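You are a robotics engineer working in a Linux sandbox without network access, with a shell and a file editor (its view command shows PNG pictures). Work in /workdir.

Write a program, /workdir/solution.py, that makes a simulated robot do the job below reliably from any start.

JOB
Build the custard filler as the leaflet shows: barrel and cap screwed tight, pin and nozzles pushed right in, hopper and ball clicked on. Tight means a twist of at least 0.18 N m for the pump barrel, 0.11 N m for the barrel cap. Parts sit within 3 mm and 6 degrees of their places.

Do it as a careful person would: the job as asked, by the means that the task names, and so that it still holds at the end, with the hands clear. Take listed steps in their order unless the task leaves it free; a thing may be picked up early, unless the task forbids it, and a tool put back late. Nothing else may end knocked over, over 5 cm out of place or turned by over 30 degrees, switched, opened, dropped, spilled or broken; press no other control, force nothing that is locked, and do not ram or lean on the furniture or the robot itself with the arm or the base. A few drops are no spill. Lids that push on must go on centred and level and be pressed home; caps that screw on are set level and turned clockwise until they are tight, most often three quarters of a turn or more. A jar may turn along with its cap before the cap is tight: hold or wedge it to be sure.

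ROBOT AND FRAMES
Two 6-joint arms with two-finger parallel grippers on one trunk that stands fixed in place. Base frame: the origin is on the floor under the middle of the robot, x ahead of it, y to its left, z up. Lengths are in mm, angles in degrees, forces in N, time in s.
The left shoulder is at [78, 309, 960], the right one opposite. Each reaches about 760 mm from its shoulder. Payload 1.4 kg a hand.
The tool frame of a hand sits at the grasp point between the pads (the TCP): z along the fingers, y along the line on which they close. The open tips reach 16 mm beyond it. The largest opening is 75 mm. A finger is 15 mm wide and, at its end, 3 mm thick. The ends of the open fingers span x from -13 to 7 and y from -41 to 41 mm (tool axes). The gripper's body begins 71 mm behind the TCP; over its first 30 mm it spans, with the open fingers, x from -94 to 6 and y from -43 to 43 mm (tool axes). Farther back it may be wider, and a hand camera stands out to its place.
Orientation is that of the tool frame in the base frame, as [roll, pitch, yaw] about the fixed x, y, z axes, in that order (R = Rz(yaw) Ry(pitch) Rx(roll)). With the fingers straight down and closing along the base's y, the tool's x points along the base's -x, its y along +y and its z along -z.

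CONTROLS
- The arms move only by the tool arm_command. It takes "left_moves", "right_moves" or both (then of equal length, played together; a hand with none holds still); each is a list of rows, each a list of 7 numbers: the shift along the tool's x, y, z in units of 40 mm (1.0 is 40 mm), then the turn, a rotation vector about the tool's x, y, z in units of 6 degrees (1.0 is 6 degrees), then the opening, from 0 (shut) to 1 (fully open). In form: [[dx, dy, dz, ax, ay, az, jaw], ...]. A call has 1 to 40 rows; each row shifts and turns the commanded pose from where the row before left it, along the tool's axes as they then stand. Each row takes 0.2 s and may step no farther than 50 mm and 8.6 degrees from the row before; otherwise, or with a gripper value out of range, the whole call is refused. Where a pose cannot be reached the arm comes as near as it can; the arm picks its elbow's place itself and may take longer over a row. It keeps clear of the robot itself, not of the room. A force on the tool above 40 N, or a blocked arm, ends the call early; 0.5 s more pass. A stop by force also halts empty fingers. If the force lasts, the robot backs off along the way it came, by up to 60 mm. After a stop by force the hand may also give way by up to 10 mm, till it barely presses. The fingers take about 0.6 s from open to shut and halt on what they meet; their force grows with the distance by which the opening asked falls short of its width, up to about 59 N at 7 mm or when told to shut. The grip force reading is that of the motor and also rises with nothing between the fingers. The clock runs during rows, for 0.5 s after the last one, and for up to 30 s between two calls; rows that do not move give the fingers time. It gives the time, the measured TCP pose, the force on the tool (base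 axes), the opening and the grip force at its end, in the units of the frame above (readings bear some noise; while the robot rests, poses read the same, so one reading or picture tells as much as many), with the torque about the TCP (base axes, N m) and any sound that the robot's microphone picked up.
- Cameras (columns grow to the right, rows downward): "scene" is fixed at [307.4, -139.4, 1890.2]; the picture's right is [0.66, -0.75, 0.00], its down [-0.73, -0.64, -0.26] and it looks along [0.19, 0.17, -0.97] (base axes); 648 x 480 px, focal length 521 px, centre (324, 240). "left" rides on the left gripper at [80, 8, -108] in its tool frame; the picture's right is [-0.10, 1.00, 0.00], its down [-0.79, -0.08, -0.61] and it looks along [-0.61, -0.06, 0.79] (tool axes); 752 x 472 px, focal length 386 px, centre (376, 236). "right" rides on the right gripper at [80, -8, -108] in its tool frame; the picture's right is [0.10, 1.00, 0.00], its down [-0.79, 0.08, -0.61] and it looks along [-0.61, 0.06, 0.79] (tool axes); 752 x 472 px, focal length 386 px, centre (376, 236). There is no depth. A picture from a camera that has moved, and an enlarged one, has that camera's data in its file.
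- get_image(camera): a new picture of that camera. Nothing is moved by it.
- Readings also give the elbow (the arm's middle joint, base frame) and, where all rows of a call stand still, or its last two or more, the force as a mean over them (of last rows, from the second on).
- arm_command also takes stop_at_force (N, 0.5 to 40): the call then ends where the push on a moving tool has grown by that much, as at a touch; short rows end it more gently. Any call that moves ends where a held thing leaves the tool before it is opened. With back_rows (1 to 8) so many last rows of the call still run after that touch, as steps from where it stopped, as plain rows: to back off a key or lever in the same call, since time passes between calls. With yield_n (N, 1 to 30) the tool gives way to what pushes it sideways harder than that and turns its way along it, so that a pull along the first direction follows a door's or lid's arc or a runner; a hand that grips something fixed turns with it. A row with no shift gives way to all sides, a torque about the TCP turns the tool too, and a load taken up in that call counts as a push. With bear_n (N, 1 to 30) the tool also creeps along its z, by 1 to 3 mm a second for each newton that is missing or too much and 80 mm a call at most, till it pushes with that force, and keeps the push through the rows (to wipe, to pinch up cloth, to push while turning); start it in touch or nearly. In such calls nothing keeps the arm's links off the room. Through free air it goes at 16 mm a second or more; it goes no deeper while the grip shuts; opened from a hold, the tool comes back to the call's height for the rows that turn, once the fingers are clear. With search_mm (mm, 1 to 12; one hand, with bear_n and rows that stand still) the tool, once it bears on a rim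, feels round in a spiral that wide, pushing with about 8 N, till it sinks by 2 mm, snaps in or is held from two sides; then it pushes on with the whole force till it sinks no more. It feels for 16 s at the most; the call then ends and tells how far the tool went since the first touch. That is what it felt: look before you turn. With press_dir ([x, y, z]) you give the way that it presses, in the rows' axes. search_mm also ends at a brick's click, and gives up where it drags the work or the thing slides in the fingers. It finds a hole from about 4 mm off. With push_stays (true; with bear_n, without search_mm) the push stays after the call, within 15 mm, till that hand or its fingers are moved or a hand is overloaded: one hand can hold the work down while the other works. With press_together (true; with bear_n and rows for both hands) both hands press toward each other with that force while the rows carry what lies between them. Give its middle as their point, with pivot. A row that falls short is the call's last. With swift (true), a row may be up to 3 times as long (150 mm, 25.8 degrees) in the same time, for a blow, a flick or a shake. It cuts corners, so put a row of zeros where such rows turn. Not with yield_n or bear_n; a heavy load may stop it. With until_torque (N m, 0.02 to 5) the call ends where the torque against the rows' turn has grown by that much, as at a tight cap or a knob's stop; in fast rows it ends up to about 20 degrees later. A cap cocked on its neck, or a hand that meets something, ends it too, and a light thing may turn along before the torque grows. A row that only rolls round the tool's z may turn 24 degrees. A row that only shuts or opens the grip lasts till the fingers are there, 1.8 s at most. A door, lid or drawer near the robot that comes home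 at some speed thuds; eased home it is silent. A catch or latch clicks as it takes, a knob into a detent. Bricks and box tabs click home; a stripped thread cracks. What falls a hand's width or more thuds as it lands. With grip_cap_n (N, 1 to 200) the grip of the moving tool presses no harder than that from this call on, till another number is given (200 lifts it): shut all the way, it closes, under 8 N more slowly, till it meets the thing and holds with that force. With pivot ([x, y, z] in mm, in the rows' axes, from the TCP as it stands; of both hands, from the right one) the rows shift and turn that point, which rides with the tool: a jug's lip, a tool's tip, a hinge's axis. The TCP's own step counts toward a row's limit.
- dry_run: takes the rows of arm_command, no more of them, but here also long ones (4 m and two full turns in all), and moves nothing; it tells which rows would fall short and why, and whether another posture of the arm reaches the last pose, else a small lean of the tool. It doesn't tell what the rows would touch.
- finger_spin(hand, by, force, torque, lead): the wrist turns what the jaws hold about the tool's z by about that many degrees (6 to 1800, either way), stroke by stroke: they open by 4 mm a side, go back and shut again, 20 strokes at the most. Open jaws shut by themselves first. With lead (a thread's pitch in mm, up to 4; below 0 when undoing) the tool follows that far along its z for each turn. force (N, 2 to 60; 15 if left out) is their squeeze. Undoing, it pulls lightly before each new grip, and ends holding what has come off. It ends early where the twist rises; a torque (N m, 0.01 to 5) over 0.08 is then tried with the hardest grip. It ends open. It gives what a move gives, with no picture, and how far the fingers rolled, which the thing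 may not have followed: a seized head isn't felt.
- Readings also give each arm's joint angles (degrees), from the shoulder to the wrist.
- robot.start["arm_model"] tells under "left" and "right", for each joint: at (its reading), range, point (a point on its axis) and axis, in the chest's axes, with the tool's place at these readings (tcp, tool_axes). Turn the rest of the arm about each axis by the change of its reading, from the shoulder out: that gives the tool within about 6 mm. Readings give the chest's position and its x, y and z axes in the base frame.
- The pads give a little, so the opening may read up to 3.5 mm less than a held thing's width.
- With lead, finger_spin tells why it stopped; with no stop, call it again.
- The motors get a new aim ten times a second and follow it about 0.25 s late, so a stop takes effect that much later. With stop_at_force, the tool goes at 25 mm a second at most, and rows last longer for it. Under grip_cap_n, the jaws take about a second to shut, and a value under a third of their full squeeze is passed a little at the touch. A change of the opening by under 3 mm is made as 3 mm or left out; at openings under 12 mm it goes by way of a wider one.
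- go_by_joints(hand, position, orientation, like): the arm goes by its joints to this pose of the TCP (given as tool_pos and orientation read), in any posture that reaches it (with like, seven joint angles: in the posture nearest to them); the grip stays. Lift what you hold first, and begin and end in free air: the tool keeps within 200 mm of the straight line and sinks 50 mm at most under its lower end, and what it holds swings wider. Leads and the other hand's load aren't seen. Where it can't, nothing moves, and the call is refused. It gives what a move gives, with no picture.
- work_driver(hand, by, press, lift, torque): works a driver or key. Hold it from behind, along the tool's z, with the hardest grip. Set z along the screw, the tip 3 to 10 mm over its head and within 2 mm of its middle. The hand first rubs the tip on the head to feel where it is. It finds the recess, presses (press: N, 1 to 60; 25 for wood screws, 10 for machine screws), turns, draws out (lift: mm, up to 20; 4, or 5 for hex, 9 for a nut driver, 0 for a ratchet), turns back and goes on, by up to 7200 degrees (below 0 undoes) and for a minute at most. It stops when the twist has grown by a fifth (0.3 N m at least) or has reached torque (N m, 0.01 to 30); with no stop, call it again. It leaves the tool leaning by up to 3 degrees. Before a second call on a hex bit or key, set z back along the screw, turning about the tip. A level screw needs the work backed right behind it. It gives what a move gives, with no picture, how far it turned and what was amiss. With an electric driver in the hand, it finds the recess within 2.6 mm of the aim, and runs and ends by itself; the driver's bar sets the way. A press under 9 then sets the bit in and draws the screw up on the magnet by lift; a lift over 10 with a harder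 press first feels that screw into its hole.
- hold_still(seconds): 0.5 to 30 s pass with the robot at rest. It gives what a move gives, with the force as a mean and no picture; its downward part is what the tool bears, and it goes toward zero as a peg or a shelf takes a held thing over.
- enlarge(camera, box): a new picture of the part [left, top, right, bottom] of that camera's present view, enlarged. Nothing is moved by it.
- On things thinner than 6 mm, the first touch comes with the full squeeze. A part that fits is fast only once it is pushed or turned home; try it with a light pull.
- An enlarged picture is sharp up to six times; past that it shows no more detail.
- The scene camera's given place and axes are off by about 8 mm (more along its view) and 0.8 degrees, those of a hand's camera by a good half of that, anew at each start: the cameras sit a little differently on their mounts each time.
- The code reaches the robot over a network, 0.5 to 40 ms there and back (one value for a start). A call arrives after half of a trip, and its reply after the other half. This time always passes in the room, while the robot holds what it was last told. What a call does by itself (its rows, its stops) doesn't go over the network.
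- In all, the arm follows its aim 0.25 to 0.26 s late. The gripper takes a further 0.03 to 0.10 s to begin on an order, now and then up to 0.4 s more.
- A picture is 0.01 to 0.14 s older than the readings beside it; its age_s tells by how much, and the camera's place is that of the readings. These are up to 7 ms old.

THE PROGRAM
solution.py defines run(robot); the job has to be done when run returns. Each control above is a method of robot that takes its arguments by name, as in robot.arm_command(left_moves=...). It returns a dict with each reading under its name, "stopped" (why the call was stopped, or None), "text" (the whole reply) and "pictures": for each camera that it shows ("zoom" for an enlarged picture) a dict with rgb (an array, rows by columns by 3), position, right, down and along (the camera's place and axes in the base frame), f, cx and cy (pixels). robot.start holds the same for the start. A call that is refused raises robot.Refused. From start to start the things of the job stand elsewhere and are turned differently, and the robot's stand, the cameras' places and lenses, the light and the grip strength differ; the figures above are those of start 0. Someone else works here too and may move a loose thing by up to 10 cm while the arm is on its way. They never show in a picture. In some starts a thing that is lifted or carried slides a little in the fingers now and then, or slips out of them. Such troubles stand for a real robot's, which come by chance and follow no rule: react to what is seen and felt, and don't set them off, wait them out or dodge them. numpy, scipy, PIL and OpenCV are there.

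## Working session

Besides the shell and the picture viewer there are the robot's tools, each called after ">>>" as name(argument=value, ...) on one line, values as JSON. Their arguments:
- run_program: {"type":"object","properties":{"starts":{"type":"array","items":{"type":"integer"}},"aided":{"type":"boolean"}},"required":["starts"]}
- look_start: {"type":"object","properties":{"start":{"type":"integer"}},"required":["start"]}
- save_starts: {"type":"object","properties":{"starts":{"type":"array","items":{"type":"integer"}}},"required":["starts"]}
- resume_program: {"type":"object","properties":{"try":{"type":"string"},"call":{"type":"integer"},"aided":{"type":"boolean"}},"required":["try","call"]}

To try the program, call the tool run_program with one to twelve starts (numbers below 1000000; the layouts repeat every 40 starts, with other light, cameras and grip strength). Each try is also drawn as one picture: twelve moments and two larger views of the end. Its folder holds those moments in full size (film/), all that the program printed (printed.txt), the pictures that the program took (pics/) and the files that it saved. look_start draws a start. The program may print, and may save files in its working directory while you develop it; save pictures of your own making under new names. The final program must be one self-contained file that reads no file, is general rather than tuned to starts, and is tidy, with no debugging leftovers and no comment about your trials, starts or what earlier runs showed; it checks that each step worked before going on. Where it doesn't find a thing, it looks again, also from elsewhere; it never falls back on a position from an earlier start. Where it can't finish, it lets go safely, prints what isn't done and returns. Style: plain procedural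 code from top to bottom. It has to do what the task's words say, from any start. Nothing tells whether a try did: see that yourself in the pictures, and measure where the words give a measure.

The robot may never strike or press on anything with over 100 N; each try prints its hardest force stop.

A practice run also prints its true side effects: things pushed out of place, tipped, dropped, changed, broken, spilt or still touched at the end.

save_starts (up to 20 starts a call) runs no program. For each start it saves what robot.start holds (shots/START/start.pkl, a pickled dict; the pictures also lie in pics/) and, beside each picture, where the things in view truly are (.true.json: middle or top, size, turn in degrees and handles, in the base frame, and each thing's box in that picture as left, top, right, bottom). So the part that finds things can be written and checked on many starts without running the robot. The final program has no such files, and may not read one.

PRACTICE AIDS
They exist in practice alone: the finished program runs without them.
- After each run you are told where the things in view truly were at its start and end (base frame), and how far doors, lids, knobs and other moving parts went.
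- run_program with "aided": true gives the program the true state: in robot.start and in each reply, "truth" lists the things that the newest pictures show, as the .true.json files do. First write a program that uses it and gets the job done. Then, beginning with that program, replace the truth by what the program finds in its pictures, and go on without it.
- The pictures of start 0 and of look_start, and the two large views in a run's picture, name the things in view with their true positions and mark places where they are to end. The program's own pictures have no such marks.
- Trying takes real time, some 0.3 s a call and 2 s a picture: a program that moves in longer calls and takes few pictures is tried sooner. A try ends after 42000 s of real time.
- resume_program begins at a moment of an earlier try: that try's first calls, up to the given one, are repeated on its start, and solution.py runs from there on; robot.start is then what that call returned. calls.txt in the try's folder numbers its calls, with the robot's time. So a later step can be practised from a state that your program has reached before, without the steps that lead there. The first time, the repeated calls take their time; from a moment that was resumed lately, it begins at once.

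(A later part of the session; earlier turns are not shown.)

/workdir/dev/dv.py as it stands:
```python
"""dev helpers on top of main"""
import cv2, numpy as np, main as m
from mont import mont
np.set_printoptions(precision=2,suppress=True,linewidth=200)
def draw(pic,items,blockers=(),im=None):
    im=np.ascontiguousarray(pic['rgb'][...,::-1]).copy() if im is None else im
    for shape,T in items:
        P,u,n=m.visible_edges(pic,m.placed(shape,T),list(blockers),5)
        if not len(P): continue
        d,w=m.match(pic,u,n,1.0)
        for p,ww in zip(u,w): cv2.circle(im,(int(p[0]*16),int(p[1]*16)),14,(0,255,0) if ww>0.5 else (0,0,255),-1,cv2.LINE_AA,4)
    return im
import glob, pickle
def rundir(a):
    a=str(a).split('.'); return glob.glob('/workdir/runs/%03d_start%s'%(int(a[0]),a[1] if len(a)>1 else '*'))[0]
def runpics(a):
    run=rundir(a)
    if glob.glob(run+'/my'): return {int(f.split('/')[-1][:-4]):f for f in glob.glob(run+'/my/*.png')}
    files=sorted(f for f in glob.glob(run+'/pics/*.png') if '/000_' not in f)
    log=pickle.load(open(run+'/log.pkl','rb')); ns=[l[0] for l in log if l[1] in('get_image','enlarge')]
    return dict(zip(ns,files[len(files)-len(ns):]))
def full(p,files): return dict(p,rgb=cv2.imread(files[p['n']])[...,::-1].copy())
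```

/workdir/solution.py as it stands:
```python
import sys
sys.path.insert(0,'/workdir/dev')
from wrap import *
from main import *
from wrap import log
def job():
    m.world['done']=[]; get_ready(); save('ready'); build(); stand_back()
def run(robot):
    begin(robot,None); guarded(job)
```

```bash
cd /workdir/dev; cat lg.sh; cat wrap.py; cat st.py; cat go.py; grep -n "TROUBLE\|saved" ../runs/055_start1/dev.txt | cut -c1-170
```

```text
#!/bin/bash
# lg.sh RUN [grep -v pattern]
cat /workdir/runs/$(printf %03d ${1%.*})_start$( [[ $1 == *.* ]] && echo ${1#*.} || echo '*')/dev.txt | grep -v "${2:-    glide}" | sed 's/ r[0-9]*\]/]/; s/  */ /g; s/\[ /[/g; s/ \]/]/g'
"""dev wrapper: logs calls, draws fits, saves state for resuming"""
import os, sys, pickle, time, traceback, glob, json
import numpy as np, cv2
import main as m, dv
class Rob:
    def __init__(s,robot,n=0): s.r=robot; s.start=robot.start; s.Refused=robot.Refused; s.n=n; s.t=robot.start.get('time',0); s.log=[]; s.truth=robot.start.get('truth')
    def __getattr__(s,name):
        def f(**k):
            r=getattr(s.r,name)(**k)
            if name!='dry_run': s.n+=1
            s.t=r.get('time',s.t)
            if r.get('truth'): s.truth=r['truth']
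            if r.get('stopped'): log('STOPPED',r['stopped'])
            for l in r.get('text','').split('\n'):
                if any(w in l for w in ('sound','hear','click','thud','crack','leant')): log('SOUND',l)
            for p in r.get('pictures',{}).values():
                p['n']=s.n
                if name in('get_image','enlarge'): os.makedirs('my',exist_ok=True); cv2.imwrite('my/%d.png'%s.n,p['rgb'][...,::-1],[cv2.IMWRITE_PNG_COMPRESSION,1])
            s.log.append((s.n,name,k,{a:b for a,b in r.items() if a!='pictures'}))
            return r
        return f
T0=time.time()
def log(*a):
    with open('dev.txt','a') as f: print('[%d %.0fs r%.0f]'%(m.controls.n,m.controls.t,time.time()-T0),*a,file=f)
def name_of(shape):
    return 'body' if shape is m.BODY else next((k for k,v in m.KIT.items() if v['shape'] is shape),'other')
def pretty(T): return m.untwist(T).round(1)
FITS=[]; quiet=[0]
def hook():
    fit=m.fit
    def fit2(pictures,shape,guess,frame,spread,blockers=()):
        at,q=fit(pictures,shape,guess,frame,spread,blockers)
        if not quiet[0]:
            log('  fit',name_of(shape),[p.get('n') for p in pictures],'q %.2f'%q,'d',m.untwist(m.inverse(frame)@at@m.inverse(guess)@frame).round(1))
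            FITS.append(([{k:v for k,v in p.items() if k in('n','f','cx','cy','pose','hand')} for p in pictures],name_of(shape),shape,guess,frame,spread,blockers,at,q))
        return at,q
    m.fit=fit2
    for fn in ('search','find_body'):
        def w(f,fn):
            def g(*a,**k):
                quiet[0]+=1
                try: r=f(*a,**k)
                finally: quiet[0]-=1
                log(' ',fn,a[1:2],'%.2f'%r[1],None if r[0] is None else pretty(m.inverse(m.world.get('board',np.eye(4)))@r[0]))
                if a and r[0] is not None and r[1]>0.5: FITS.append(([{k:v for k,v in p.items() if k in('n','f','cx','cy','pose','hand')} for p in a[0]],a[1],m.kind(a[1])['shape'],r[0],r[0],None,m.things([a[1]]),r[0],r[1]))
                return r
            return g
        setattr(m,fn,w(getattr(m,fn),fn))
    m.log=log; m.save=save; m.truth=truth; m.pretty=pretty
def save(tag):
    w={k:v for k,v in m.world.items() if k!='cameras'}; w['cameras']={c:{a:b for a,b in p.items() if a!='rgb'} for c,p in m.world['cameras'].items()}
    pickle.dump((w,m.arms),open('state_%d.pkl'%m.controls.n,'wb')); log('STATE',tag)
def truth(*names):
    t={}
    for x in m.controls.truth or []: t.setdefault(x['name'],[]).append(x)
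    if 'filler body' not in t: return
    b=t['filler body'][0]; B=m.shift(b['centre'])@m.turn(m.Z,b['yaw'])@m.shift([-2.5,45,-103])
    key={'tray':'drip','lid':'hopper top','ball':'ball'}
    names=[key.get(n.split()[0],n.split()[0]) for n in names]
    log('TRUTH body',b['centre'],b['yaw'],b['tilt'],[(x['name'],(m.carried(m.inverse(B),x['centre'])).round().astype(int).tolist(),round(x['yaw']-b['yaw']),x['tilt']) for n in t for x in t[n] if n!='filler body' and abs(m.carried(m.inverse(B),x['centre'])[0])<140 and (not names or any(w in n for w in names))])
def begin(robot,resume=None):
    m.controls=Rob(robot,resume[1] if resume else 0); hook()
    if resume:
        w,a=pickle.load(open(glob.glob('/workdir/runs/%03d_start%s/state_%d.pkl'%(resume[0],resume[2] if len(resume)>2 else '*',resume[1]))[0],'rb')); m.world.update(snaps=0,clicked=set(),cradles=[],body_lost=False,done=list(w['fitted']),body_in_scene=w['board']); m.world.update(w); m.arms.update(a); [(x.setdefault('stays',[]),x.setdefault('lean',np.eye(4))) for x in a.values()]; m.world['body']=m.twist(m.untwist(m.world['body']))
def end():
    pickle.dump(FITS,open('fits.pkl','wb')); pickle.dump(m.controls.log,open('log.pkl','wb'))
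def guarded(f):
    try: f()
    except Exception: log(traceback.format_exc()); print(traceback.format_exc()[-200:])
    finally: end()
NAMES={'ring':'seal ring','cone':'valve cone','barrel':'pump barrel','spring':'return spring','piston':'piston','cap':'barrel cap','collar':'dose collar','handle':'pump handle','pin':'pivot pin','ball':'ball grip','tray':'drip catcher','nozzle':'filling nozzle','hopper':'custard hopper','lid':'hopper top'}
def centre(name):
    p=m.outline(m.kind(name)['shape'],np.array([300.,200,100]),1)[0]; c=(p.min(0)+p.max(0))/2
    if name=='lid': c[2]=15
    return c
def verr_of(tr,name,at):
    """measured minus true centre, body frame; at is in the body frame"""
    b=[x for x in tr or [] if x['name']=='filler body']; c=[x for x in tr or [] if x['name']==NAMES[name.split()[0]]]
    if not b or not c: return ''
    B=m.shift(b[0]['centre'])@m.turn(m.Z,b[0]['yaw'])@m.shift([-2.5,45,-103])
    return min((m.carried(at,centre(name))-m.carried(m.inverse(B),x['centre']) for x in c),key=m.length).round(1)
def verr(name,at): return 'verr %s'%verr_of(m.controls.truth,name,at)
m.verr=verr
"""load(run,call): put a saved state into main for offline tests"""
import pickle,numpy as np, main as m, dv
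def load(run,call):
    w,a=pickle.load(open(dv.rundir(run)+'/state_%d.pkl'%call,'rb')); m.world.update(w); m.arms.update(a); m.log=print
"""go.py RUN CALL 'python code' : writes the dev solution"""
import sys
res=None if sys.argv[1]=='-' else (int(sys.argv[1].split('.')[0]),int(sys.argv[2]))+tuple(sys.argv[1].split('.')[1:])
body=''.join('    '+l+'\n' for l in sys.argv[3].split('\n'))
open('/workdir/solution.py','w').write("import sys\nsys.path.insert(0,'/workdir/dev')\nfrom wrap import *\nfrom main import *\nfrom wrap import log\ndef job():\n"+body+"def run(robot):\n    begin(robot,%r); guarded(job)\n"%(res,))
144:[148 224s r272] TROUBLE the ring 1 does not sit right
271:[258 346s r485] TROUBLE there is no free way for the left arm
993:[917 1208s r1985] TROUBLE the handle does not sit right
1188:[1087 1406s r2331] TROUBLE the handle has left the fingers
1206:[1104 1422s r2344] TROUBLE the handle does not sit right
1825:[1623 2081s r3853] TROUBLE the nozzle 2 does not go into its seat
2002:[1766 2243s r4174] TROUBLE the nozzle 2 has left the fingers
2189:[1924 2434s r4535] TROUBLE the nozzle 2 does not go into its seat
2361:[2057 2576s r4848] TROUBLE the nozzle 2 does not go into its seat
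2558:[2222 2765s r5298] TROUBLE the nozzle 2 does not go into its seat
2754:[2379 2944s r5724] TROUBLE the nozzle 2 has left the fingers
```

```bash
cd /workdir/dev; ./lg.sh 55.1 "    glide\|trim\|  fit\|search" | awk -F'[][ ]' '$2>=1358 && $2<=1770' | cut -c1-150
```

```text
[1358 1728s] look tray 
[1358 1728s] SEATED tray 0.77 [0.6 -1.3 0.2 1.2 -0.3 -0.8] verr [0. -0.3 0.2]
[1358 1728s] TRUTH body [511.0, 35.0, 855.0] -93.0 0 [('drip catcher', [61, -93, 21], 0, 0)]
[1358 1728s] STATE tray
[1358 1728s] grasp nozzle 1 right tilt 46 1.11 1.08
[1369 1742s] pick miss [-0.8 0.8 -0.6 -0.1 -0.1 -0.1]
[1370 1744s] gap 19.1 for 19.8 [-0.7 0.2 -0.6 0.1 -0. -0.1]
[1377 1752s] look nozzle 1 [-1.9 -88.5 21.9 0.4 0.3 0.4] verr [-0.5 -0. 0.3]
[1383 1757s] look nozzle 1 [0.2 -34. 0.4 -8.1 0.4 0.2] verr [-0.6 -0.5 -0.3]
[1384 1760s] dip 0 [0. -19.6 2.5 -8.5 -0.5 0.4]
[1385 1761s] wipe [0.5 -19.5 3.7 -8.6 -0.3 0.1]
[1386 1764s] straight [0.1 -19. 1.3 -1.4 -0.4 0.9]
[1387 1768s] rock [1.3 -17.8 0.4 -0.9 -0.5 0.5]
[1390 1769s] look nozzle 1 [-0. -19.6 -0.2 -1. -0.7 0.7] verr [0.1 -0.2 -0.3]
[1396 1775s] look nozzle 1 [-0.2 -29.6 1.4 -7.9 0.4 0.1] verr [0.3 -1.1 -0.3]
[1397 1777s] dip 0 [-0. -20.6 1. -8.7 -0.6 0.5]
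[1398 1778s] wipe [-0.3 -19.6 3.6 -8.6 -0.2 0.]
[1399 1781s] straight [-0.2 -18.7 1. -1.4 -0.6 0.8]
[1402 1782s] look nozzle 1 [0.1 -19.4 -0. -1.6 -0.9 0.7] verr [-0.8 -0.1 -0.9]
[1408 1787s] look nozzle 1 [-0.6 -32.3 0.6 -7.5 0.6 0.3] verr [-0.3 -0.8 -0.3]
[1409 1790s] dip 1.2 [0.1 -22.8 -1.3 -9.3 -0.9 0.8]
[1410 1792s] wipe [-0.1 -20.2 4.7 -8.8 -0.1 0.4]
[1411 1794s] straight [-0.5 -19.5 1.7 -1.7 -0.3 0.7]
[1412 1799s] rock [1.1 -17.6 0.3 -0.7 -0.2 0.2]
[1415 1800s] look nozzle 1 [-0.1 -19. -0.1 -0.8 -0.4 0.3] verr [-0.1 -0.6 -0.2]
[1415 1800s] STATE entered nozzle 1
[1419 1811s] holding [13.1 -3.4 8. 0.6 1.3 -0.8] [0.3 -1.2 26.9]
[1420 1816s] rock [-0.3 -18.1 -0.2 -0.6 -0.5 0.3]
[1423 1817s] look nozzle 1 [-0. -18.8 -0. -0.6 -0.4 0.4] verr [0.1 -0.5 -0.2]
[1423 1817s] PUSH 4 [-0. -18.8 -0. -0.6 -0.4 0.4] [-4.95 -0.18 1.59] 23.0
[1423 1817s] TRUTH body [511.0, 35.0, 855.0] -93.0 0 [('filling nozzle', [35, -93, 44], 0, 90)]
[1424 1822s] rock [-0.5 -17.7 0.5 -0.3 -0.3 0.3]
[1427 1823s] look nozzle 1 [-0.1 -17.7 0.1 -0.3 -0.3 0.3] verr [-0. -0.4 -0.2]
[1427 1823s] PUSH 8 [-0.1 -17.7 0.1 -0.3 -0.3 0.3] [-8.53 -0.42 1.13] 47.0
[1427 1823s] TRUTH body [511.0, 35.0, 855.0] -93.0 0 [('filling nozzle', [35, -92, 44], 0, 90)]
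[1428 1828s] rock [0.3 -14.7 0.6 0.1 -0.3 -0.1]
[1431 1829s] look nozzle 1 [-0.1 -15.8 0.1 -0.1 -0.3 0.1] verr [0. -0.5 -0.2]
[1431 1829s] PUSH 12 [-0.1 -15.8 0.1 -0.1 -0.3 0.1] [-12.58 -1.06 0.2] 71.0
[1431 1829s] TRUTH body [511.0, 35.0, 855.0] -93.0 0 [('filling nozzle', [35, -90, 44], 0, 90)]
[1432 1834s] rock [0.2 -7.7 0.7 0.9 0.5 -0.6]
[1435 1835s] look nozzle 1 [-0.3 -9.2 0.1 0.6 0.5 -0.4] verr [-0. -0.9 -0.5]
[1435 1835s] PUSH 16 [-0.3 -9.2 0.1 0.6 0.5 -0.4] [-13.81 0.04 -2.31] 92.0
[1435 1835s] TRUTH body [512.0, 35.0, 855.0] -93.0 0 [('filling nozzle', [35, -83, 44], 0, 91)]
[1436 1840s] rock [0.2 1.1 0.5 1.2 0.8 -1.]
[1439 1842s] look nozzle 1 [-0.5 0.6 -0.2 1.1 0.7 -1.] verr [-1. -0.1 -1.]
[1439 1842s] PUSH 20 [-0.5 0.6 -0.2 1.1 0.7 -1.] [-18.59 -0.2 -1.77] 116.0
[1439 1842s] TRUTH body [512.0, 35.0, 855.0] -93.0 0 [('filling nozzle', [35, -74, 44], -1, 91)]
[1440 1847s] rock [0.9 3.3 0.8 0.6 -0.6 -0.5]
[1443 1848s] look nozzle 1 [-0.6 -0.3 0.2 -0.1 -0.3 0.2] verr [-0.7 -1. -0.1]
[1443 1848s] PUSH 24 [-0.6 -0.3 0.2 -0.1 -0.3 0.2] [-24.05 1.75 0.68] 147.0
[1443 1848s] TRUTH body [512.0, 35.0, 855.0] -93.0 0 [('filling nozzle', [35, -74, 44], 0, 90)]
[1449 1862s] TRUTH body [512.0, 35.0, 855.0] -93.0 0 [('filling nozzle', [35, -73, 44], 0, 90)]
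[1449 1862s] STATE nozzle 1
[1449 1862s] grasp nozzle 2 right tilt 46 1.12 1.02
[1460 1875s] pick miss [0. -1. 0. 0.2 0.2 0.]
[1461 1877s] gap 19.1 for 19.8 [0.8 -0.6 0.5 0.2 0.3 0.1]
[1468 1884s] look nozzle 2 [2.7 -83.4 25.7 1.2 0.1 -1.3] verr [-0.3 -1.8 -0.1]
[1474 1889s] look nozzle 2 [-0. -32.8 0.3 -8.3 0. -0.2] verr [0. -0.9 -0.4]
[1475 1892s] dip 0 [0.5 -23.1 -4.3 -9.8 -0.7 0.6]
[1476 1894s] wipe [-0.3 -20.7 5.1 -8.9 -0.3 0.5]
[1477 1896s] straight [0.8 -18.9 0.3 -1.6 -0.8 0.7]
[1480 1897s] look nozzle 2 [0.4 -20.3 0.1 -2. -0.9 0.6] verr [-0.6 -1.6 -0.7]
[1486 1902s] look nozzle 2 [1. -31.7 -0.2 -7.9 -0.1 0.3] verr [0.3 -0.9 -0.9]
[1487 1905s] dip 0 [0.6 -23. -3.3 -9.5 -0.5 0.5]
[1488 1907s] wipe [0.4 -21. 5.3 -9.2 -0.3 0.3]
[1489 1909s] straight [0.2 -19. 0.6 -1.6 -0.8 0.4]
[1490 1914s] rock [0.6 -17.8 0.4 -0.6 -0.3 0.2]
[1493 1915s] look nozzle 2 [-0. -19. -0.3 -0.7 -0.6 0.4] verr [0. -1.3 -0.5]
[1499 1920s] look nozzle 2 [-0.9 -32.2 -0.9 -8. 0.2 -0.1] verr [0.3 -1.2 -0.6]
[1500 1923s] dip 1.2 [0.3 -23.3 -4.4 -9.5 -0.6 0.2]
[1501 1925s] wipe [0.8 -20.4 5.1 -9. -0.5 0.3]
[1502 1928s] straight [0.3 -19.2 0.1 -1.4 -0.7 0.4]
[1503 1932s] rock [1. -18.4 0.4 -0.5 -0.4 0.2]
[1506 1933s] look nozzle 2 [0.1 -19.7 -0.5 -0.7 -0.6 0.3] verr [0.1 -1. -0.6]
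[1512 1938s] look nozzle 2 [3. -34.3 1.3 -8.3 -0.1 -0.3] verr [0. -1.6 -0.4]
[1517 1942s] look nozzle 2 [0.8 -32.4 1.2 -8. 0.2 0.4] verr [0.1 -1.5 -0.5]
[1518 1945s] dip -1.2 [0.7 -23.2 -1.9 -9.5 -0.5 0.7]
[1519 1947s] wipe [1. -21.3 4.9 -9. -0.3 0.2]
[1520 1949s] straight [0.5 -19.4 0.2 -1.5 -0.6 0.4]
[1521 1954s] rock [1.2 -18.2 0. -0.4 -0.2 0.2]
[1524 1955s] look nozzle 2 [0.1 -20. -0.3 -0.5 -0.5 0.2] verr [0. -2.3 -0.5]
[1530 1960s] look nozzle 2 [0.9 -31.7 0.9 -7.9 0.3 -0.4] verr [0. -0.9 0.1]
[1531 1963s] dip 0 [0.9 -23.1 -4.5 -9.4 -0.5 0.5]
[1532 1964s] wipe [0.4 -21. 5.4 -9.1 -0.5 0.3]
[1533 1967s] straight [0.5 -19. 0.5 -1.4 -1. 0.7]
[1534 1972s] rock [0.8 -18. 0.3 -0.5 -0.4 0.4]
[1537 1973s] look nozzle 2 [0.4 -19.5 -0.5 -0.5 -0.6 0.6] verr [-0.5 -1.8 -0.8]
[1543 1978s] look nozzle 2 [0.6 -34.1 -3.3 -8.4 -0.3 0.] verr [-0.3 -2.3 0.1]
[1548 1982s] look nozzle 2 [-0.1 -35.4 -3.5 -8.5 -0.3 0.2] verr [0. -2.4 -0.1]
[1549 1985s] dip 2.4 [0.2 -23.8 -4.3 -9.9 -1. 0.7]
[1550 1987s] wipe [0.5 -21.1 5.6 -8.9 -0.3 0.2]
[1551 1989s] straight [0.8 -19.4 0.3 -1.3 -1.1 0.5]
[1552 1994s] rock [1.2 -18.4 0.3 -0.5 -0.7 0.2]
[1555 1995s] look nozzle 2 [0. -20.7 -0.2 -0.5 -1. 0.3] verr [-0. -2. -0.4]
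[1561 2000s] look nozzle 2 [3.3 -30.8 2.9 -8. -0.1 -0.3] verr [-0.5 -1.1 0.1]
[1566 2004s] look nozzle 2 [1.9 -34.1 0.9 -8.3 -0.3 -0.1] verr [-0.1 -1.3 -0.8]
[1567 2007s] dip -2.4 [1.9 -23. -1.8 -9.6 -0.7 0.6]
[1568 2008s] wipe [0.8 -20.9 5.1 -9.1 -0.2 0.3]
[1569 2011s] straight [0. -19.1 0.7 -1.4 -0.9 0.7]
[1570 2016s] rock [0.5 -18.2 0.3 -0.5 -0.4 0.5]
[1573 2017s] look nozzle 2 [0.1 -20. -0.3 -0.6 -0.6 0.7] verr [0.2 -1.3 -0.5]
[1579 2022s] look nozzle 2 [2.2 -33.1 -1.6 -8.4 -0.2 -0.4] verr [-0.9 -0.3 -0.2]
[1584 2026s] look nozzle 2 [0.9 -33.9 0.5 -8.4 0. 0.4] verr [0.2 -1.1 -0.1]
[1585 2029s] dip 0 [1.5 -23.5 -4.3 -9.8 -0.7 0.7]
[1586 2030s] wipe [0.1 -20. 4.5 -9. -0.3 0.3]
[1587 2033s] straight [0. -19.3 1.6 -1.5 -0.8 0.6]
[1588 2038s] rock [0.9 -18.2 0.5 -0.6 -0.4 0.2]
[1591 2039s] look nozzle 2 [-0. -20.2 -0.1 -0.9 -0.7 0.1] verr [-0.2 -1.5 -0.2]
[1597 2044s] look nozzle 2 [0.2 -33.2 -4.7 -8.3 -0.2 -0.1] verr [-0.7 -1.3 -0.3]
[1602 2048s] look nozzle 2 [-1.2 -34.6 -3.7 -8.5 -0.4 0.3] verr [-0.1 -0.6 -0.3]
[1603 2051s] dip 3.5 [0.2 -23.7 -4.2 -9.5 -1.2 0.6]
[1604 2053s] wipe [1. -20. 4.7 -8.9 -0.4 -0.]
[1605 2055s] straight [0.3 -19.4 0.6 -1.6 -1.1 0.4]
[1606 2060s] rock [0.9 -18. 0.2 -0.4 -0.5 0.2]
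[1609 2061s] look nozzle 2 [-0. -20.5 -0.2 -0.5 -0.7 0.1] verr [-0.2 -1.8 -0.4]
[1615 2066s] look nozzle 2 [2.1 -29.7 4.6 -7.5 0.3 0.1] verr [-0.5 -0.9 -0.3]
[1616 2068s] dip -3.5 [3.3 -23.5 -2.9 -9.6 -0.9 0.5]
[1617 2070s] wipe [1.9 -21.2 4.8 -9.2 -0.4 0.1]
[1618 2073s] straight [0. -19.3 -0.1 -1.5 -1. 0.6]
[1619 2078s] rock [1.2 -17.8 0.1 -0.4 -0.6 0.2]
[1622 2079s] look nozzle 2 [-0. -20.2 -0.3 -0.7 -0.8 0.2] verr [-0.1 -1.5 -0.4]
[1623 2081s] TROUBLE the nozzle 2 does not go into its seat
[1623 2081s] STATE trouble
[1630 2087s] look nozzle 2 [0.8 -85.9 24.4 0.5 0.3 -0.1] verr [-0.8 -1.2 -0.1]
[1636 2093s] look nozzle 2 [3.6 -36.6 -4.7 -8.8 -0.2 -0.] verr [-0.4 -0.9 -0.2]
[1641 2097s] look nozzle 2 [2. -34.7 -1.6 -8.4 0. 0.] verr [0.1 -0.9 -0.3]
[1646 2100s] look nozzle 2 [-0.4 -34.1 0.1 -8. 0.2 0.1] verr [-0.3 -1.2 0.3]
[1647 2103s] dip 0 [0.2 -23.4 -4.1 -9.4 -0.5 0.7]
[1648 2105s] wipe [0.6 -21.1 5. -9.1 -0.1 0.1]
[1649 2108s] straight [0.4 -19.1 -0.1 -0.9 -0.6 0.6]
[1650 2112s] rock [0.4 -18.4 0.5 -0.5 -0.3 0.4]
[1653 2113s] look nozzle 2 [0. -20.3 0.1 -0.8 -0.5 0.3] verr [-0.1 -1.6 -0.1]
[1659 2119s] look nozzle 2 [1.3 -30.9 -0.8 -7.6 0.2 -0.4] verr [-0.5 -1.2 -0.7]
[1660 2121s] dip 0 [0.4 -23.1 -4. -9.7 -0.7 0.6]
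[1661 2123s] wipe [-0.1 -20. 4.4 -8.7 0. -0.]
[1662 2126s] straight [0.1 -19. 1. -1.6 -0.5 0.6]
[1665 2126s] look nozzle 2 [0.4 -19.5 -0.1 -1.7 -0.7 0.8] verr [-0.5 -0.8 -0.9]
[1671 2132s] look nozzle 2 [-0.6 -32.6 -0.1 -8.1 -0.1 -0.3] verr [-0.5 -1.6 0.1]
[1672 2135s] dip 1.2 [-0. -23.9 -4. -9.3 -0.5 0.9]
[1673 2136s] wipe [0.7 -21.1 5. -9.1 -0.2 0.2]
[1674 2139s] straight [1.6 -18.7 0.4 -1.1 -0.6 0.5]
[1677 2140s] look nozzle 2 [0.3 -19.8 -0.3 -1. -0.8 0.6] verr [0.3 -1.1 -0.3]
[1683 2146s] look nozzle 2 [1.5 -31. 1.4 -7.8 0.3 0.3] verr [-0.2 -0.2 -0.5]
[1684 2148s] dip -1.2 [0.7 -20.7 0.9 -8.9 -0.3 0.6]
[1685 2149s] wipe [0.8 -19.9 4.4 -8.8 -0.1 0.]
[1686 2152s] straight [-0.1 -18.7 1.2 -1. -0.3 0.5]
[1689 2153s] look nozzle 2 [0.3 -19.2 0.2 -1.1 -0.6 0.5] verr [0.3 -0.5 -0.9]
[1695 2158s] look nozzle 2 [0.7 -34. -0.1 -8.2 -0.2 -0.] verr [-0.2 -1.2 0.2]
[1696 2161s] dip 0 [0.3 -21.5 1. -9.1 -0.6 0.6]
[1697 2162s] wipe [-0.4 -19.6 4.6 -8.7 0. 0.1]
[1698 2165s] straight [-0.1 -19. 0.8 -1.1 -0.3 0.5]
[1699 2169s] rock [0.5 -18.4 0.2 -0.7 -0.2 0.4]
[1702 2170s] look nozzle 2 [0.3 -19.2 -0.5 -0.4 -0.5 0.5] verr [0.3 -0.5 -0.8]
[1708 2176s] look nozzle 2 [-0.8 -32.5 -1. -8. 0.3 0.] verr [-0.6 -1.6 0.2]
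[1709 2178s] dip 2.4 [-1. -23.9 -4.3 -9.6 -0.4 0.8]
[1710 2180s] wipe [-0. -19.8 4.5 -9.1 -0.3 0.3]
[1711 2183s] straight [0. -19.2 1.2 -1.2 -0.5 0.7]
[1712 2188s] rock [0.7 -18.5 0.3 -0.7 -0.3 0.4]
[1715 2189s] look nozzle 2 [0.2 -19.2 -0.4 -0.5 -0.5 0.5] verr [0.2 -0.5 -0.6]
[1721 2194s] look nozzle 2 [2.7 -31.7 2.6 -8.2 0.4 -0.4] verr [-0.2 -0.9 -0.1]
[1722 2196s] dip -2.4 [0.3 -19.2 3. -8.7 -0. 0.5]
[1723 2197s] wipe [-0.1 -19.6 5.3 -8.9 -0.2 0.2]
[1724 2200s] straight [0.2 -18.6 1.8 -1. -0.3 0.6]
[1727 2201s] look nozzle 2 [0.5 -19.1 0.3 -1.1 -0.4 0.7] verr [-0.4 -0.4 -0.6]
[1733 2206s] look nozzle 2 [-1.2 -32.8 2.4 -7.6 0.6 0.4] verr [0.1 -0.8 -0.4]
[1738 2210s] look nozzle 2 [0. -33.8 -0.7 -8. 0. -0.1] verr [0.1 -1.6 -0.1]
[1739 2213s] dip 0 [0.4 -23. -0.2 -9.3 -0.6 0.5]
[1740 2215s] wipe [-0.1 -20. 5.1 -8.7 -0.1 0.4]
[1741 2217s] straight [0.4 -19.2 1.5 -1. -0.4 0.6]
[1742 2222s] rock [0.8 -18.3 0.5 -0.3 0.4 -0.3]
[1745 2223s] look nozzle 2 [-0. -20.3 0.3 -0. 0.3 -0.2] verr [-0.3 -2.2 0.6]
[1751 2228s] look nozzle 2 [0.1 -30.4 -1.3 -6.4 0.6 0.] verr [-0.6 -1.6 0.7]
[1756 2232s] look nozzle 2 [-2.1 -33. -1.6 -5.3 0.1 -0.2] verr [-0. -1.3 1.2]
[1761 2237s] look nozzle 2 [-1.7 -31.7 -1.8 -3.8 0.2 0.2] verr [-0.7 0.2 1.5]
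[1766 2243s] TROUBLE the nozzle 2 has left the fingers
[1766 2243s] STATE trouble
```

```bash
cd /workdir/dev; ./lg.sh 55.1 "    glide\|trim\|fit body\|search" | awk -F'[][ ]' '$2>=1738 && $2<=1800' | cut -c1-150; echo ------; ./lg.sh 55.1 "    glide\|trim\|fit body\|search" | awk -F'[][ ]' '$2>=2340 && $2<=2400' | cut -c1-150; cat show.py
```

```text
[1738 2210s] fit nozzle [1738] q 0.61 d [0.1 0.2 -0.2 -0.1 -0.3 0.]
[1738 2210s] look nozzle 2 [0. -33.8 -0.7 -8. 0. -0.1] verr [0.1 -1.6 -0.1]
[1739 2213s] dip 0 [0.4 -23. -0.2 -9.3 -0.6 0.5]
[1740 2215s] wipe [-0.1 -20. 5.1 -8.7 -0.1 0.4]
[1741 2217s] straight [0.4 -19.2 1.5 -1. -0.4 0.6]
[1742 2222s] rock [0.8 -18.3 0.5 -0.3 0.4 -0.3]
[1745 2223s] fit nozzle [1745] q 0.56 d [-0.2 0.2 0.1 -0.1 -0.5 0.]
[1745 2223s] look nozzle 2 [-0. -20.3 0.3 -0. 0.3 -0.2] verr [-0.3 -2.2 0.6]
[1751 2228s] fit nozzle [1751] q 0.57 d [0.2 0.3 -0.6 -0.3 -1.4 -0.]
[1751 2228s] look nozzle 2 [0.1 -30.4 -1.3 -6.4 0.6 0.] verr [-0.6 -1.6 0.7]
[1756 2232s] fit nozzle [1756] q 0.53 d [-0.1 0.3 -0.5 -0.3 -2.7 -0.1]
[1756 2232s] look nozzle 2 [-2.1 -33. -1.6 -5.3 0.1 -0.2] verr [-0. -1.3 1.2]
[1761 2237s] fit nozzle [1761] q 0.42 d [-0.5 0.5 0.1 -0.6 -4.2 -0.5]
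[1761 2237s] fit nozzle [1761] q 0.42 d [-1.1 0.5 1.1 -1.7 -4.2 0.7]
[1761 2237s] fit nozzle [1761] q 0.22 d [4.5 2.7 -16.7 -8.9 6.5 -1.8]
[1761 2237s] look nozzle 2 [-1.7 -31.7 -1.8 -3.8 0.2 0.2] verr [-0.7 0.2 1.5]
[1766 2243s] fit nozzle [1766] q 0.17 d [-2.7 0.4 -0.8 0.4 -0.3 -0.3]
[1766 2243s] fit nozzle [1766] q 0.09 d [-9.2 -1.9 -2.8 -5.4 0.4 0.3]
[1766 2243s] fit nozzle [1766] q 0.12 d [-1.7 0. -0.3 -0.9 0.1 1.6]
[1766 2243s] TROUBLE the nozzle 2 has left the fingers
[1766 2243s] STATE trouble
[1773 2258s] grasp nozzle 2 right tilt 42 1.09 0.95
[1779 2266s] fit nozzle [1779] q 0.12 d [0.3 11.6 3.4 -1.9 4.3 -3.6]
[1779 2266s] fit nozzle [1779] q 0.12 d [1.4 12.8 2.1 -3.9 3.2 -4.8]
[1782 2271s] grasp nozzle 2 right tilt 42 1.12 0.95
[1788 2279s] fit nozzle [1788] q 0.53 d [2.1 3. -1. -0.2 0.3 1.5]
[1792 2283s] fit nozzle [1792] q 0.57 d [0.6 0.6 -0.4 0.2 -0.2 -0.2]
[1793 2285s] pick miss [-0.3 -0.1 -0.1 -0. 0. 0.1]
[1794 2286s] gap 18.6 for 19.8 [-0.3 -0.1 -0.1 -0. 0.1 0.1]
[1797 2288s] fit nozzle [1797] q 0.59 d [0.3 0.2 -1.2 0.1 0.1 0.2]
------
[2343 2900s] fit nozzle [2343] q 0.64 d [0.3 0.1 -0.3 -0. -0. -0.]
[2343 2900s] look nozzle 2 [2.2 -29.6 0.3 -7.7 0.1 -0.1] verr [-0.4 -1.6 0.5]
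[2348 2904s] fit nozzle [2348] q 0.59 d [0.4 0. -0.6 0. -0.1 0.]
[2348 2904s] look nozzle 2 [-1.1 -33.1 0.4 -7.9 0.6 -0.1] verr [0.2 -2.7 0.6]
[2349 2906s] dip 0 [-0.5 -24.9 -3.6 -9.7 -0.4 0.9]
[2350 2908s] wipe [0.2 -21.1 5.4 -9.3 -0.3 0.2]
[2351 2911s] straight [1.3 -20.1 0.3 -1.9 -1. 0.5]
[2352 2915s] rock [2.2 -18.4 0.4 -0.6 -0.5 -0.1]
[2355 2916s] fit nozzle [2355] q 0.58 d [0.5 -0. -0.7 0.1 -0.3 0.1]
[2355 2916s] look nozzle 2 [0.2 -22.5 0.4 -0.6 -0.7 -0.] verr [0.2 -3.9 0.3]
[2361 2922s] fit nozzle [2361] q 0.60 d [0.2 -0.2 -1.1 0.2 -1.1 0.2]
[2361 2922s] look nozzle 2 [-0.6 -35.7 -3.7 -7.8 -0.1 -0.2] verr [0.7 -3.9 1.6]
[2362 2924s] dip 3.5 [-0.2 -27.2 -3.2 -10.6 -1. 0.9]
[2363 2926s] wipe [0.6 -26.4 0.1 -10.5 -0.8 0.8]
[2364 2929s] straight [2.6 -25.5 -0.3 -3.3 -1. 0.9]
[2365 2934s] rock [0.7 -25. -4.2 -0.9 -0.5 -1.1]
[2368 2935s] fit nozzle [2368] q 0.54 d [-0.2 -0.4 -1.5 -0.1 -2.1 -0.1]
[2368 2935s] look nozzle 2 [-0.7 -29.7 -0.8 1.1 -0.6 -1.4] verr [1.9 -3.4 2.1]
[2374 2940s] fit nozzle [2374] q 0.44 d [0.1 -0.6 -1.6 -0.3 -1.9 -0.3]
[2374 2940s] fit nozzle [2374] q 0.50 d [17.4 -0.6 -15.9 -0.6 -3.7 -0.3]
[2374 2940s] fit nozzle [2374] q 0.47 d [16.2 -0.7 -16.3 -0.7 -5.4 0.1]
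[2374 2940s] look nozzle 2 [2.8 -52.3 5.3 -4.4 0.3 -1.1] verr [2.7 -23.3 7.7]
[2375 2942s] STOPPED stopped in row 4 (right hand): the force on the tool passed its limit at 55 N (the readings are from after the stop); the command
[2379 2944s] fit nozzle [2379] q 0.23 d [7.5 -0.3 -2.1 0. -8.5 0.1]
[2379 2944s] fit nozzle [2379] q 0.36 d [13.4 0.3 -11.8 -0.9 -6.2 -0.9]
[2379 2944s] fit nozzle [2379] q 0.38 d [10.3 0. -15.8 -1.7 -12.2 0.1]
[2379 2944s] TROUBLE the nozzle 2 has left the fingers
[2379 2944s] STATE trouble
[2379 2944s] Traceback (most recent call last):
"""show.py RUN COLS SCALE n1 n2 ... : pictures with the fits drawn"""
from dv import *
import sys,glob,pickle,os
run=rundir(sys.argv[1])
F=pickle.load(open(run+'/fits.pkl','rb')); ims=[]
files=sorted(f for f in glob.glob(run+'/pics/*.png') if '/000_' not in f)
log=pickle.load(open(run+'/log.pkl','rb')); ns=[l[0] for l in log if l[1] in('get_image','enlarge')]
files={n:run+'/my/%d.png'%n for n in ns}
for a in sys.argv[4:]:
    n=int(a.rstrip('r')); im=cv2.imread(files[n]); last={}
    for pics,name,shape,guess,frame,spread,bl,at,q in F:
        for p in pics:
            if p['n']==n and name!='other': last[name,tuple((at[:3,3]/25).round())]=(dict(p,rgb=im[...,::-1].copy()),shape,at,bl)
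    if not a.endswith('r'):
        for p,shape,at,bl in last.values(): im=draw(p,[(shape,at)],bl,im)
    if im.shape[1]==752: im=im[::-1,::-1].copy()
    cv2.putText(im,str(n),(4,20),0,0.7,(0,255,255),2); ims.append(im)
mont(ims,int(sys.argv[2]),'/workdir/view/m.png',float(sys.argv[3]))
```

```bash
cd /workdir/dev; ./lg.sh 55.1 "    glide\|trim\|  fit\|search" | awk -F'[][ ]' '$2>=760 && $2<=1256' | cut -c1-150
```

```text
[760 1022s] look collar [0. 0. 0.] 
[760 1022s] SEATED collar 0.74 [-0.6 0.6 0.1 0.2 0. -0.] verr [0.2 0.1 0.2]
[760 1022s] TRUTH body [510.0, 35.0, 855.0] -93.0 0 [('dose collar', [69, 1, 160], -39, 0)]
[760 1022s] STATE collar
[760 1022s] grasp handle right tilt 46 1.12 1.12
[771 1037s] pick miss [-0.8 -1.1 -1. 0. 0.1 0.]
[772 1038s] gap 6.7 for 8 [-0.8 -1.1 -1. 0. 0.1 0.]
[779 1047s] look handle [13.8 -50.6 62.8 -1.1 -0.4 0.3] verr [0.5 -0.8 0.3]
[785 1052s] look handle [2.1 -3.7 21.6 9.3 -0.6 -0.3] verr [0.1 -1.4 0.3]
[790 1056s] look handle [-0.2 -3.7 24.8 9.3 -0.6 0.2] verr [-0.1 -1.8 0.5]
[795 1060s] look handle [-2. -3.2 22.7 9. -0.6 0.2] verr [0.1 -1.2 0.4]
[800 1064s] look handle [-3.8 -2.6 32. 10.2 0.2 0.4] verr [-0.5 -1.4 0.8]
[807 1074s] dip 0 [-0.1 -1.3 15.7 11. -2.2 0.6]
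[808 1076s] wipe [-0.3 -4. 22.5 11.2 0.3 -0.4]
[809 1079s] straight [-1.5 -2.4 19. 0.7 0.9 -0.6]
[810 1083s] rock [0.7 -2.3 18.6 0.5 -0.6 0.1]
[813 1084s] look handle [0.4 -1.3 20.4 1.3 -0.1 0.9] verr [-0.2 -0.6 0.6]
[819 1090s] look handle [-0.2 -3.1 25.3 9.8 -0.4 -0.1] verr [-0.1 -1.6 0.7]
[824 1093s] look handle [-2.4 -0.9 33.3 10.2 0.2 0.3] verr [-0.1 -0.9 0.2]
[830 1102s] dip 0 [0.7 -1.6 12.5 9.4 -1.6 0.2]
[831 1104s] wipe [-0.9 -1. 16.8 11.3 -0.1 -0.3]
[832 1107s] straight [5.2 -1.2 4.1 0.3 -0.7 -0.8]
[833 1111s] rock [5.3 -1. -1.1 0.2 -1.3 -0.3]
[836 1112s] look handle [5.1 0.2 0. 0.3 -1.3 0.2] verr [0.3 0.1 0.5]
[842 1118s] look handle [-0.2 4.1 27.1 12.1 0.6 -3.] verr [0.1 -1.6 0.1]
[847 1122s] look handle [-3.3 0.5 31.6 9.9 0.2 -0.4] verr [0.1 -1.1 0.4]
[851 1128s] dip 1.2 [-0.4 -1.1 12.8 8.8 -1.4 -0.1]
[852 1130s] wipe [-1.3 -0.6 16.7 11.4 0.2 -0.3]
[853 1133s] straight [6.2 -2.2 1.7 -0.1 -1.2 -0.9]
[854 1137s] rock [5. -1.8 -2.2 0.2 -1.3 -0.2]
[857 1138s] look handle [4.4 -0.5 -0. 1. -0.6 -0.2] verr [0.6 -0. 0.8]
[863 1144s] look handle [3.1 6.3 21.7 3.7 -2.7 -4.5] verr [-0.1 -1. 0.5]
[868 1149s] look handle [-0.7 -2. 27.6 9.5 -0.6 -1.4] verr [0.3 -0.7 0.2]
[874 1157s] dip -1.2 [2. -1.9 16.7 9.4 -1.7 -1.4]
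[875 1159s] wipe [1.4 -6.1 22. 11.3 -0.2 0.1]
[876 1162s] straight [-1. -2.9 18.5 0.7 1. -0.3]
[877 1167s] rock [0.6 -2.6 17.4 0.3 -0.4 0.3]
[880 1168s] look handle [-0.7 -0.6 20.4 0.7 0.4 0.2] verr [-0.4 -0.5 0.1]
[886 1173s] look handle [0.6 -1.7 25.9 9.9 -0.6 -0.3] verr [-0.2 -1.5 0.5]
[891 1177s] look handle [-1.9 0.2 33.9 10.3 0.1 -0.2] verr [-0.5 -1.3 -0.2]
[896 1184s] dip 0 [1.2 -0.8 11.9 8.9 -1.5 -0.2]
[897 1185s] wipe [-0.1 -0.5 16.6 11.5 0. -0.4]
[898 1188s] straight [6.7 -2.7 1.1 0.1 -1.2 -0.7]
[899 1193s] rock [3.9 -0.3 -4.8 0.3 -1.1 -0.1]
[902 1194s] look handle [2.9 -0.3 -0.3 2.3 0.4 1.1] verr [-0.6 -0.7 0.4]
[902 1194s] STATE entered handle
[907 1198s] look handle 
[907 1198s] SEATED handle 0.78 [3.6 -0.6 -0.1 1.4 0.1 -0.] verr [-0. -2. 1.]
[912 1203s] look handle 
[912 1203s] SEATED handle 0.76 [4.4 -1.8 0.9 -2. -0.1 -0.2] verr [0.8 -2.9 2.1]
[917 1208s] look handle 
[917 1208s] SEATED handle 0.74 [2.8 0.5 -0.7 0.8 0.4 0.4] verr [-0.8 -0.5 0.1]
[917 1208s] TROUBLE the handle does not sit right
[917 1208s] STATE trouble
[920 1212s] grasp handle right tilt 42 1.12 1.12
[931 1224s] pick miss [-7.1 -0.6 -4.1 -0.1 -1.2 -0.1]
[932 1225s] gap 6.7 for 8 [-7. -1. -4. -0.1 -1.2 -0.1]
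[939 1230s] look handle [18.7 -43.5 56.1 -0.3 -2.3 -2.] verr [0.3 -0.3 0.6]
[945 1236s] look handle [0.4 -2.3 21.5 9.8 -0.4 -0.2] verr [-0.5 -0.9 -0.]
[950 1240s] look handle [-0.8 -3.9 22. 8.9 -0.8 0.3] verr [0.2 -0.8 0.9]
[955 1244s] look handle [-1.1 -2.7 22. 9. -0.7 0.3] verr [-0. -0.6 0.8]
[960 1248s] look handle [-2.5 -1.7 29.7 10.1 -0.2 0.1] verr [-0.3 -0.9 -0.]
[964 1254s] dip 0 [1.1 -0.9 14. 9. -1.7 -0.2]
[965 1255s] wipe [-0.5 -0.1 17.1 11.3 0. -0.4]
[966 1258s] straight [3.6 -0.8 7.9 0.1 -0.6 -0.8]
[967 1263s] rock [6.8 -6.3 -6.9 -1.2 -2.2 0.3]
[970 1264s] look handle [5.4 -0.7 0.8 2.1 1.1 -1.5] verr [-0.2 -0.8 0.8]
[976 1269s] look handle [1.9 2.9 27.3 9.8 -1.8 -2.1] verr [0.9 -0.8 1.]
[981 1273s] look handle [-2. -1.3 25.3 9.5 -0.6 0.1] verr [0.1 -0.5 -0.1]
[986 1277s] look handle [-0.9 0.7 32.5 10.2 0. -0.2] verr [0.5 -0.9 0.5]
[992 1286s] dip 0 [0.7 -1.2 12.8 8.3 -1.1 -0.1]
[993 1287s] wipe [-1. -0.2 17.1 11.2 0.2 -0.2]
[994 1290s] straight [4. -1.8 8.4 0.4 -0.6 -0.7]
[995 1295s] rock [7.4 -7.5 -4.1 -1.2 -2.2 0.2]
[998 1296s] look handle [7.5 -1. 0.3 1.5 -0.7 -2.5] verr [0.5 -1.1 1.1]
[1004 1301s] look handle [-1.6 2.6 24.5 9.7 -2. -1.1] verr [0.4 -0.9 0.4]
[1009 1305s] look handle [-1.5 1.5 32.8 10.1 -0.3 -0.1] verr [-0.2 0.1 0.1]
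[1014 1313s] dip 1.2 [-1.4 1.1 15.4 8.9 -0.9 0.2]
[1015 1314s] wipe [-1.4 -4.2 17.4 10.8 0.5 -0.3]
[1016 1317s] straight [-0.4 -5.4 13.9 -0.3 0.7 -0.2]
[1017 1322s] rock [9.3 -8.3 3.3 -1.1 -2.3 0.]
[1020 1323s] look handle [7.9 -4.6 21.7 4. 5.8 -1.2] verr [0.4 -0.6 0.8]
[1026 1328s] look handle [-1.1 -1.4 27.2 9.5 0. 0.3] verr [0.2 -0.3 1.3]
[1031 1335s] dip -1.2 [1.3 0.5 15. 9.1 -1. 0.1]
[1032 1337s] wipe [0. -2.4 16.4 11.1 0.4 -0.4]
[1033 1340s] straight [2.6 -2.6 7. -0.3 -0.2 -0.7]
[1034 1344s] rock [7.8 -2.9 -4.4 -0.7 -2.2 0.1]
[1037 1346s] look handle [7.8 -0.5 0.4 1.5 -0.3 -0.5] verr [1.1 -1.6 0.8]
[1043 1351s] look handle [-1.2 4.1 24.2 9. -2.5 -1.6] verr [0.8 -0.9 0.7]
[1048 1355s] look handle [0.2 1.4 27.8 9.4 -0.4 -0.2] verr [0.4 -0.2 0.2]
[1053 1363s] dip 0 [0.5 0.2 14.7 8.1 -1.1 0.1]
[1054 1364s] wipe [0.6 -2.3 15.9 10.8 -0.1 -0.5]
[1055 1367s] straight [3. -2.6 7.8 -0.3 -0.1 -0.6]
[1056 1372s] rock [7.9 -1.1 -3. -0.5 -2. -0.1]
[1059 1373s] look handle [8.5 -0.7 0.5 1.3 -0.8 -0.1] verr [1.7 -1.3 1.5]
[1065 1378s] look handle [-3.3 4.8 27. 9.8 -1.3 -1.6] verr [0.9 -1.1 0.2]
[1070 1382s] look handle [-2.5 1.1 31.8 10. -0.3 0.1] verr [-0.2 -0.1 0.2]
[1075 1390s] dip 2.4 [-2.2 2.6 17. 9.1 -1. 0.]
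[1076 1392s] wipe [-3.3 -2.2 17.4 10.8 0.7 -0.5]
[1077 1394s] straight [-0.8 -3.7 15.4 0.7 0.6 0.2]
[1078 1399s] rock [8.8 -6.3 2.1 -1.4 -2.7 0.1]
[1081 1400s] look handle [10.1 -1.1 2.7 0.4 -2.5 -1.7] verr [0.9 -1.4 1.4]
[1083 1404s] STOPPED stopped in row 3 (right hand): the held thing left the tool; the commanded pose is now the measured one
[1087 1406s] TROUBLE the handle has left the fingers
[1087 1406s] STATE trouble
[1094 1413s] look handle 
[1094 1413s] SEATED handle 0.58 [6.8 0.1 10.1 2.8 9.3 -5.] verr [-8.9 1. 1.6]
[1099 1418s] look handle 
[1099 1418s] SEATED handle 0.61 [8. -2. 12.4 1.7 11.8 -3.2] verr [-7.7 0.8 1.4]
[1104 1422s] look handle 
[1104 1422s] SEATED handle 0.6 [3.3 -4. 13.3 4.1 12.1 -0.9] verr [-12.3 1.1 1.9]
[1104 1422s] TROUBLE the handle does not sit right
[1104 1422s] STATE trouble
[1107 1427s] grasp handle right tilt 42 1.13 1.12
[1118 1440s] pick miss [-0.7 2.2 -0.7 -0.3 0. -0.1]
[1119 1441s] gap 6.7 for 8 [-0.4 1. 0.3 0.2 -0.3 -0.1]
[1126 1446s] look handle [18.1 -47.7 53.1 -2.8 -1.1 0.3] verr [-0.2 0.2 0.4]
[1132 1452s] look handle [0.9 -4.8 22.1 10.1 -1. 0.] verr [-0.2 -1.3 0.2]
[1137 1456s] look handle [-0.8 -2.5 21.5 9.1 -0.7 -0.1] verr [0.3 -0.8 0.3]
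[1142 1459s] look handle [-1.2 -0.7 29.1 10.2 -0.3 0.] verr [0. -1. 0.5]
[1147 1467s] dip 0 [0.2 1.2 18.4 9.9 -1.4 -0.1]
[1148 1469s] wipe [-0.7 -1.7 16.6 11.1 0.2 -0.5]
[1149 1472s] straight [2.8 -2.2 9.1 0.1 -0.1 -0.6]
[1150 1476s] rock [4.4 -3.2 -2.2 -0.9 -1.2 -0.1]
[1153 1477s] look handle [4.2 -0.8 0.2 0.7 -0.2 -0.4] verr [0.5 -0.5 0.5]
[1159 1483s] look handle [0. -0.6 25.6 10.2 -0.5 -1.1] verr [0.1 -0.2 0.1]
[1164 1487s] look handle [-0.9 -0.7 30.6 10. 0. 0.1] verr [0.4 -0.9 0.7]
[1169 1494s] dip 0 [1.1 -1. 13.1 8.6 -1.3 0.1]
[1170 1496s] wipe [-0.7 0.1 15.5 11. 0.4 -0.4]
[1171 1499s] straight [2.3 -0.5 9.6 0.5 -0.3 -0.7]
[1174 1500s] look handle [2.6 -0. 8.3 -0.9 -0.8 -0.6] verr [-0.2 -0.6 0.3]
[1174 1500s] STATE entered handle
[1175 1501s] feed -1 [-0.5 2.2 -0.1 0.3 -0.2 0.1] [3.1 1.4 2.]
[1180 1505s] look handle 
[1180 1505s] SEATED handle 0.76 [0.8 -1. 0.2 0.8 0.3 0.9] verr [1.2 -1.2 1.]
[1180 1505s] TRUTH body [510.0, 35.0, 855.0] -93.0 0 [('pump handle', [58, 1, 201], 1, 0)]
[1180 1505s] STATE handle
[1180 1505s] grasp pin right tilt 34 1.15 0.68
[1191 1520s] pick miss [-0.6 0.1 -0.5 0. -0.2 -0.1]
[1192 1521s] gap 16.5 for 17.5 [-0.7 -0.9 -0.6 0.1 -0.2 0.1]
[1199 1530s] look pin [6.4 -108.5 19.6 -0.3 -0.6 -0.1] verr [0.4 0.7 0.5]
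[1205 1535s] look pin [0. -52.9 1.8 -0.2 -0.2 -0.1] verr [-0.1 1.5 -0.2]
[1206 1538s] dip 0 [0.6 -36. -0.7 -0.5 -0.4 0.3]
[1209 1539s] look pin [0.6 -36.1 -0.9 -0.1 -0.3 -0.3] verr [-0.6 1.3 0.1]
[1209 1539s] STATE entered pin
[1214 1553s] holding [-0.7 1.2 9.1 -0.3 -0.4 0.2] [-0.4 -0.5 28.]
[1215 1558s] rock [1.3 -34. -0. 0.1 -0.5 0.1]
[1218 1559s] look pin [0.7 -36.3 -0.2 0.3 -0.5 0.1] verr [-0.6 1.1 -0.2]
[1218 1559s] PUSH 4 [0.7 -36.3 -0.2 0.3 -0.5 0.1] [-6.07 -0.96 -0.35] 26.0
[1218 1559s] TRUTH body [510.0, 35.0, 855.0] -93.0 0 [('pivot pin', [1, -40, 194], 1, 89)]
[1219 1564s] rock [0.8 -31.7 0.4 0.7 -0.3 -0.1]
[1222 1565s] look pin [0.4 -32.5 -0.2 0.4 -0.4 0.3] verr [-0.6 0.9 -0.1]
[1222 1565s] PUSH 8 [0.4 -32.5 -0.2 0.4 -0.4 0.3] [-8.69 0.03 -1.46] 52.0
[1222 1565s] TRUTH body [510.0, 35.0, 855.0] -93.0 0 [('pivot pin', [1, -36, 194], 1, 90)]
[1223 1570s] rock [1.6 -18.4 0.7 2.1 0. -1.1]
[1226 1571s] look pin [0.7 -19.2 0.1 1.4 0.1 -0.8] verr [-0.5 1.1 0.4]
[1226 1571s] PUSH 12 [0.7 -19.2 0.1 1.4 0.1 -0.8] [-9.1 1.9 -2.66] 72.0
[1226 1571s] TRUTH body [510.0, 35.0, 855.0] -93.0 0 [('pivot pin', [1, -23, 194], 0, 91)]
[1227 1576s] rock [1.4 -4.6 0.1 2.3 0.1 -1.6]
[1230 1577s] look pin [0.4 -5.7 -0.3 1.4 0.2 -1.2] verr [-0. 1.7 -0.]
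[1230 1577s] PUSH 16 [0.4 -5.7 -0.3 1.4 0.2 -1.2] [-12.89 2.64 -2.86] 100.0
[1230 1577s] TRUTH body [510.0, 35.0, 855.0] -93.0 0 [('pivot pin', [1, -10, 194], 0, 91)]
[1233 1582s] pick miss [0.5 2.5 -0.1 -0. -0.1 0.]
[1234 1584s] gap 16.5 for 17.5 [0.7 2.3 0.2 0. -0.1 0.]
[1235 1588s] rock [0.4 -5.3 0.6 0.3 -0.3 -0.2]
[1238 1589s] look pin [0.6 -5. -0.4 0.6 -0.3 0.1] verr [-0.1 2.4 -0.3]
[1238 1589s] PUSH 4 [0.6 -5. -0.4 0.6 -0.3 0.1] [-5.19 0.1 -0.37] 25.0
[1238 1589s] TRUTH body [511.0, 35.0, 855.0] -93.0 0 [('pivot pin', [1, -10, 194], 1, 90)]
[1239 1594s] rock [0.9 0.5 -0. 0.7 -0.3 -0.2]
[1242 1595s] look pin [0.5 -0.1 -0.5 0.5 -0.4 0.1] verr [-1. 2.2 -0.3]
[1242 1595s] PUSH 8 [0.5 -0.1 -0.5 0.5 -0.4 0.1] [-7.95 0.3 -0.97] 51.0
[1242 1595s] TRUTH body [511.0, 35.0, 855.0] -93.0 0 [('pivot pin', [1, -5, 194], 1, 90)]
[1243 1600s] rock [1.5 3.6 0.1 0.4 -0.4 -0.3]
[1246 1601s] look pin [0.4 1.8 -0.4 0.2 -0.5 -0.] verr [-0.9 2.1 -0.3]
[1246 1601s] PUSH 12 [0.4 1.8 -0.4 0.2 -0.5 -0.] [-12.03 1.13 0.13] 81.0
[1246 1601s] TRUTH body [511.0, 35.0, 855.0] -93.0 0 [('pivot pin', [1, -3, 194], 1, 90)]
[1247 1606s] rock [1.2 3.4 -0.3 0.1 -0.6 -0.2]
[1250 1608s] look pin [0.4 1.7 -0.4 0.1 -0.6 -0.1] verr [-0.9 2. -0.4]
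[1250 1608s] PUSH 16 [0.4 1.7 -0.4 0.1 -0.6 -0.1] [-17.25 0.47 -0.87] 111.0
[1250 1608s] TRUTH body [511.0, 35.0, 855.0] -93.0 0 [('pivot pin', [1, -3, 194], 0, 90)]
[1256 1621s] TRUTH body [511.0, 35.0, 855.0] -93.0 0 [('pivot pin', [1, -3, 193], 0, 90)]
[1256 1621s] STATE pin
[1256 1621s] grasp ball right tilt 42 1.1 1.08
```

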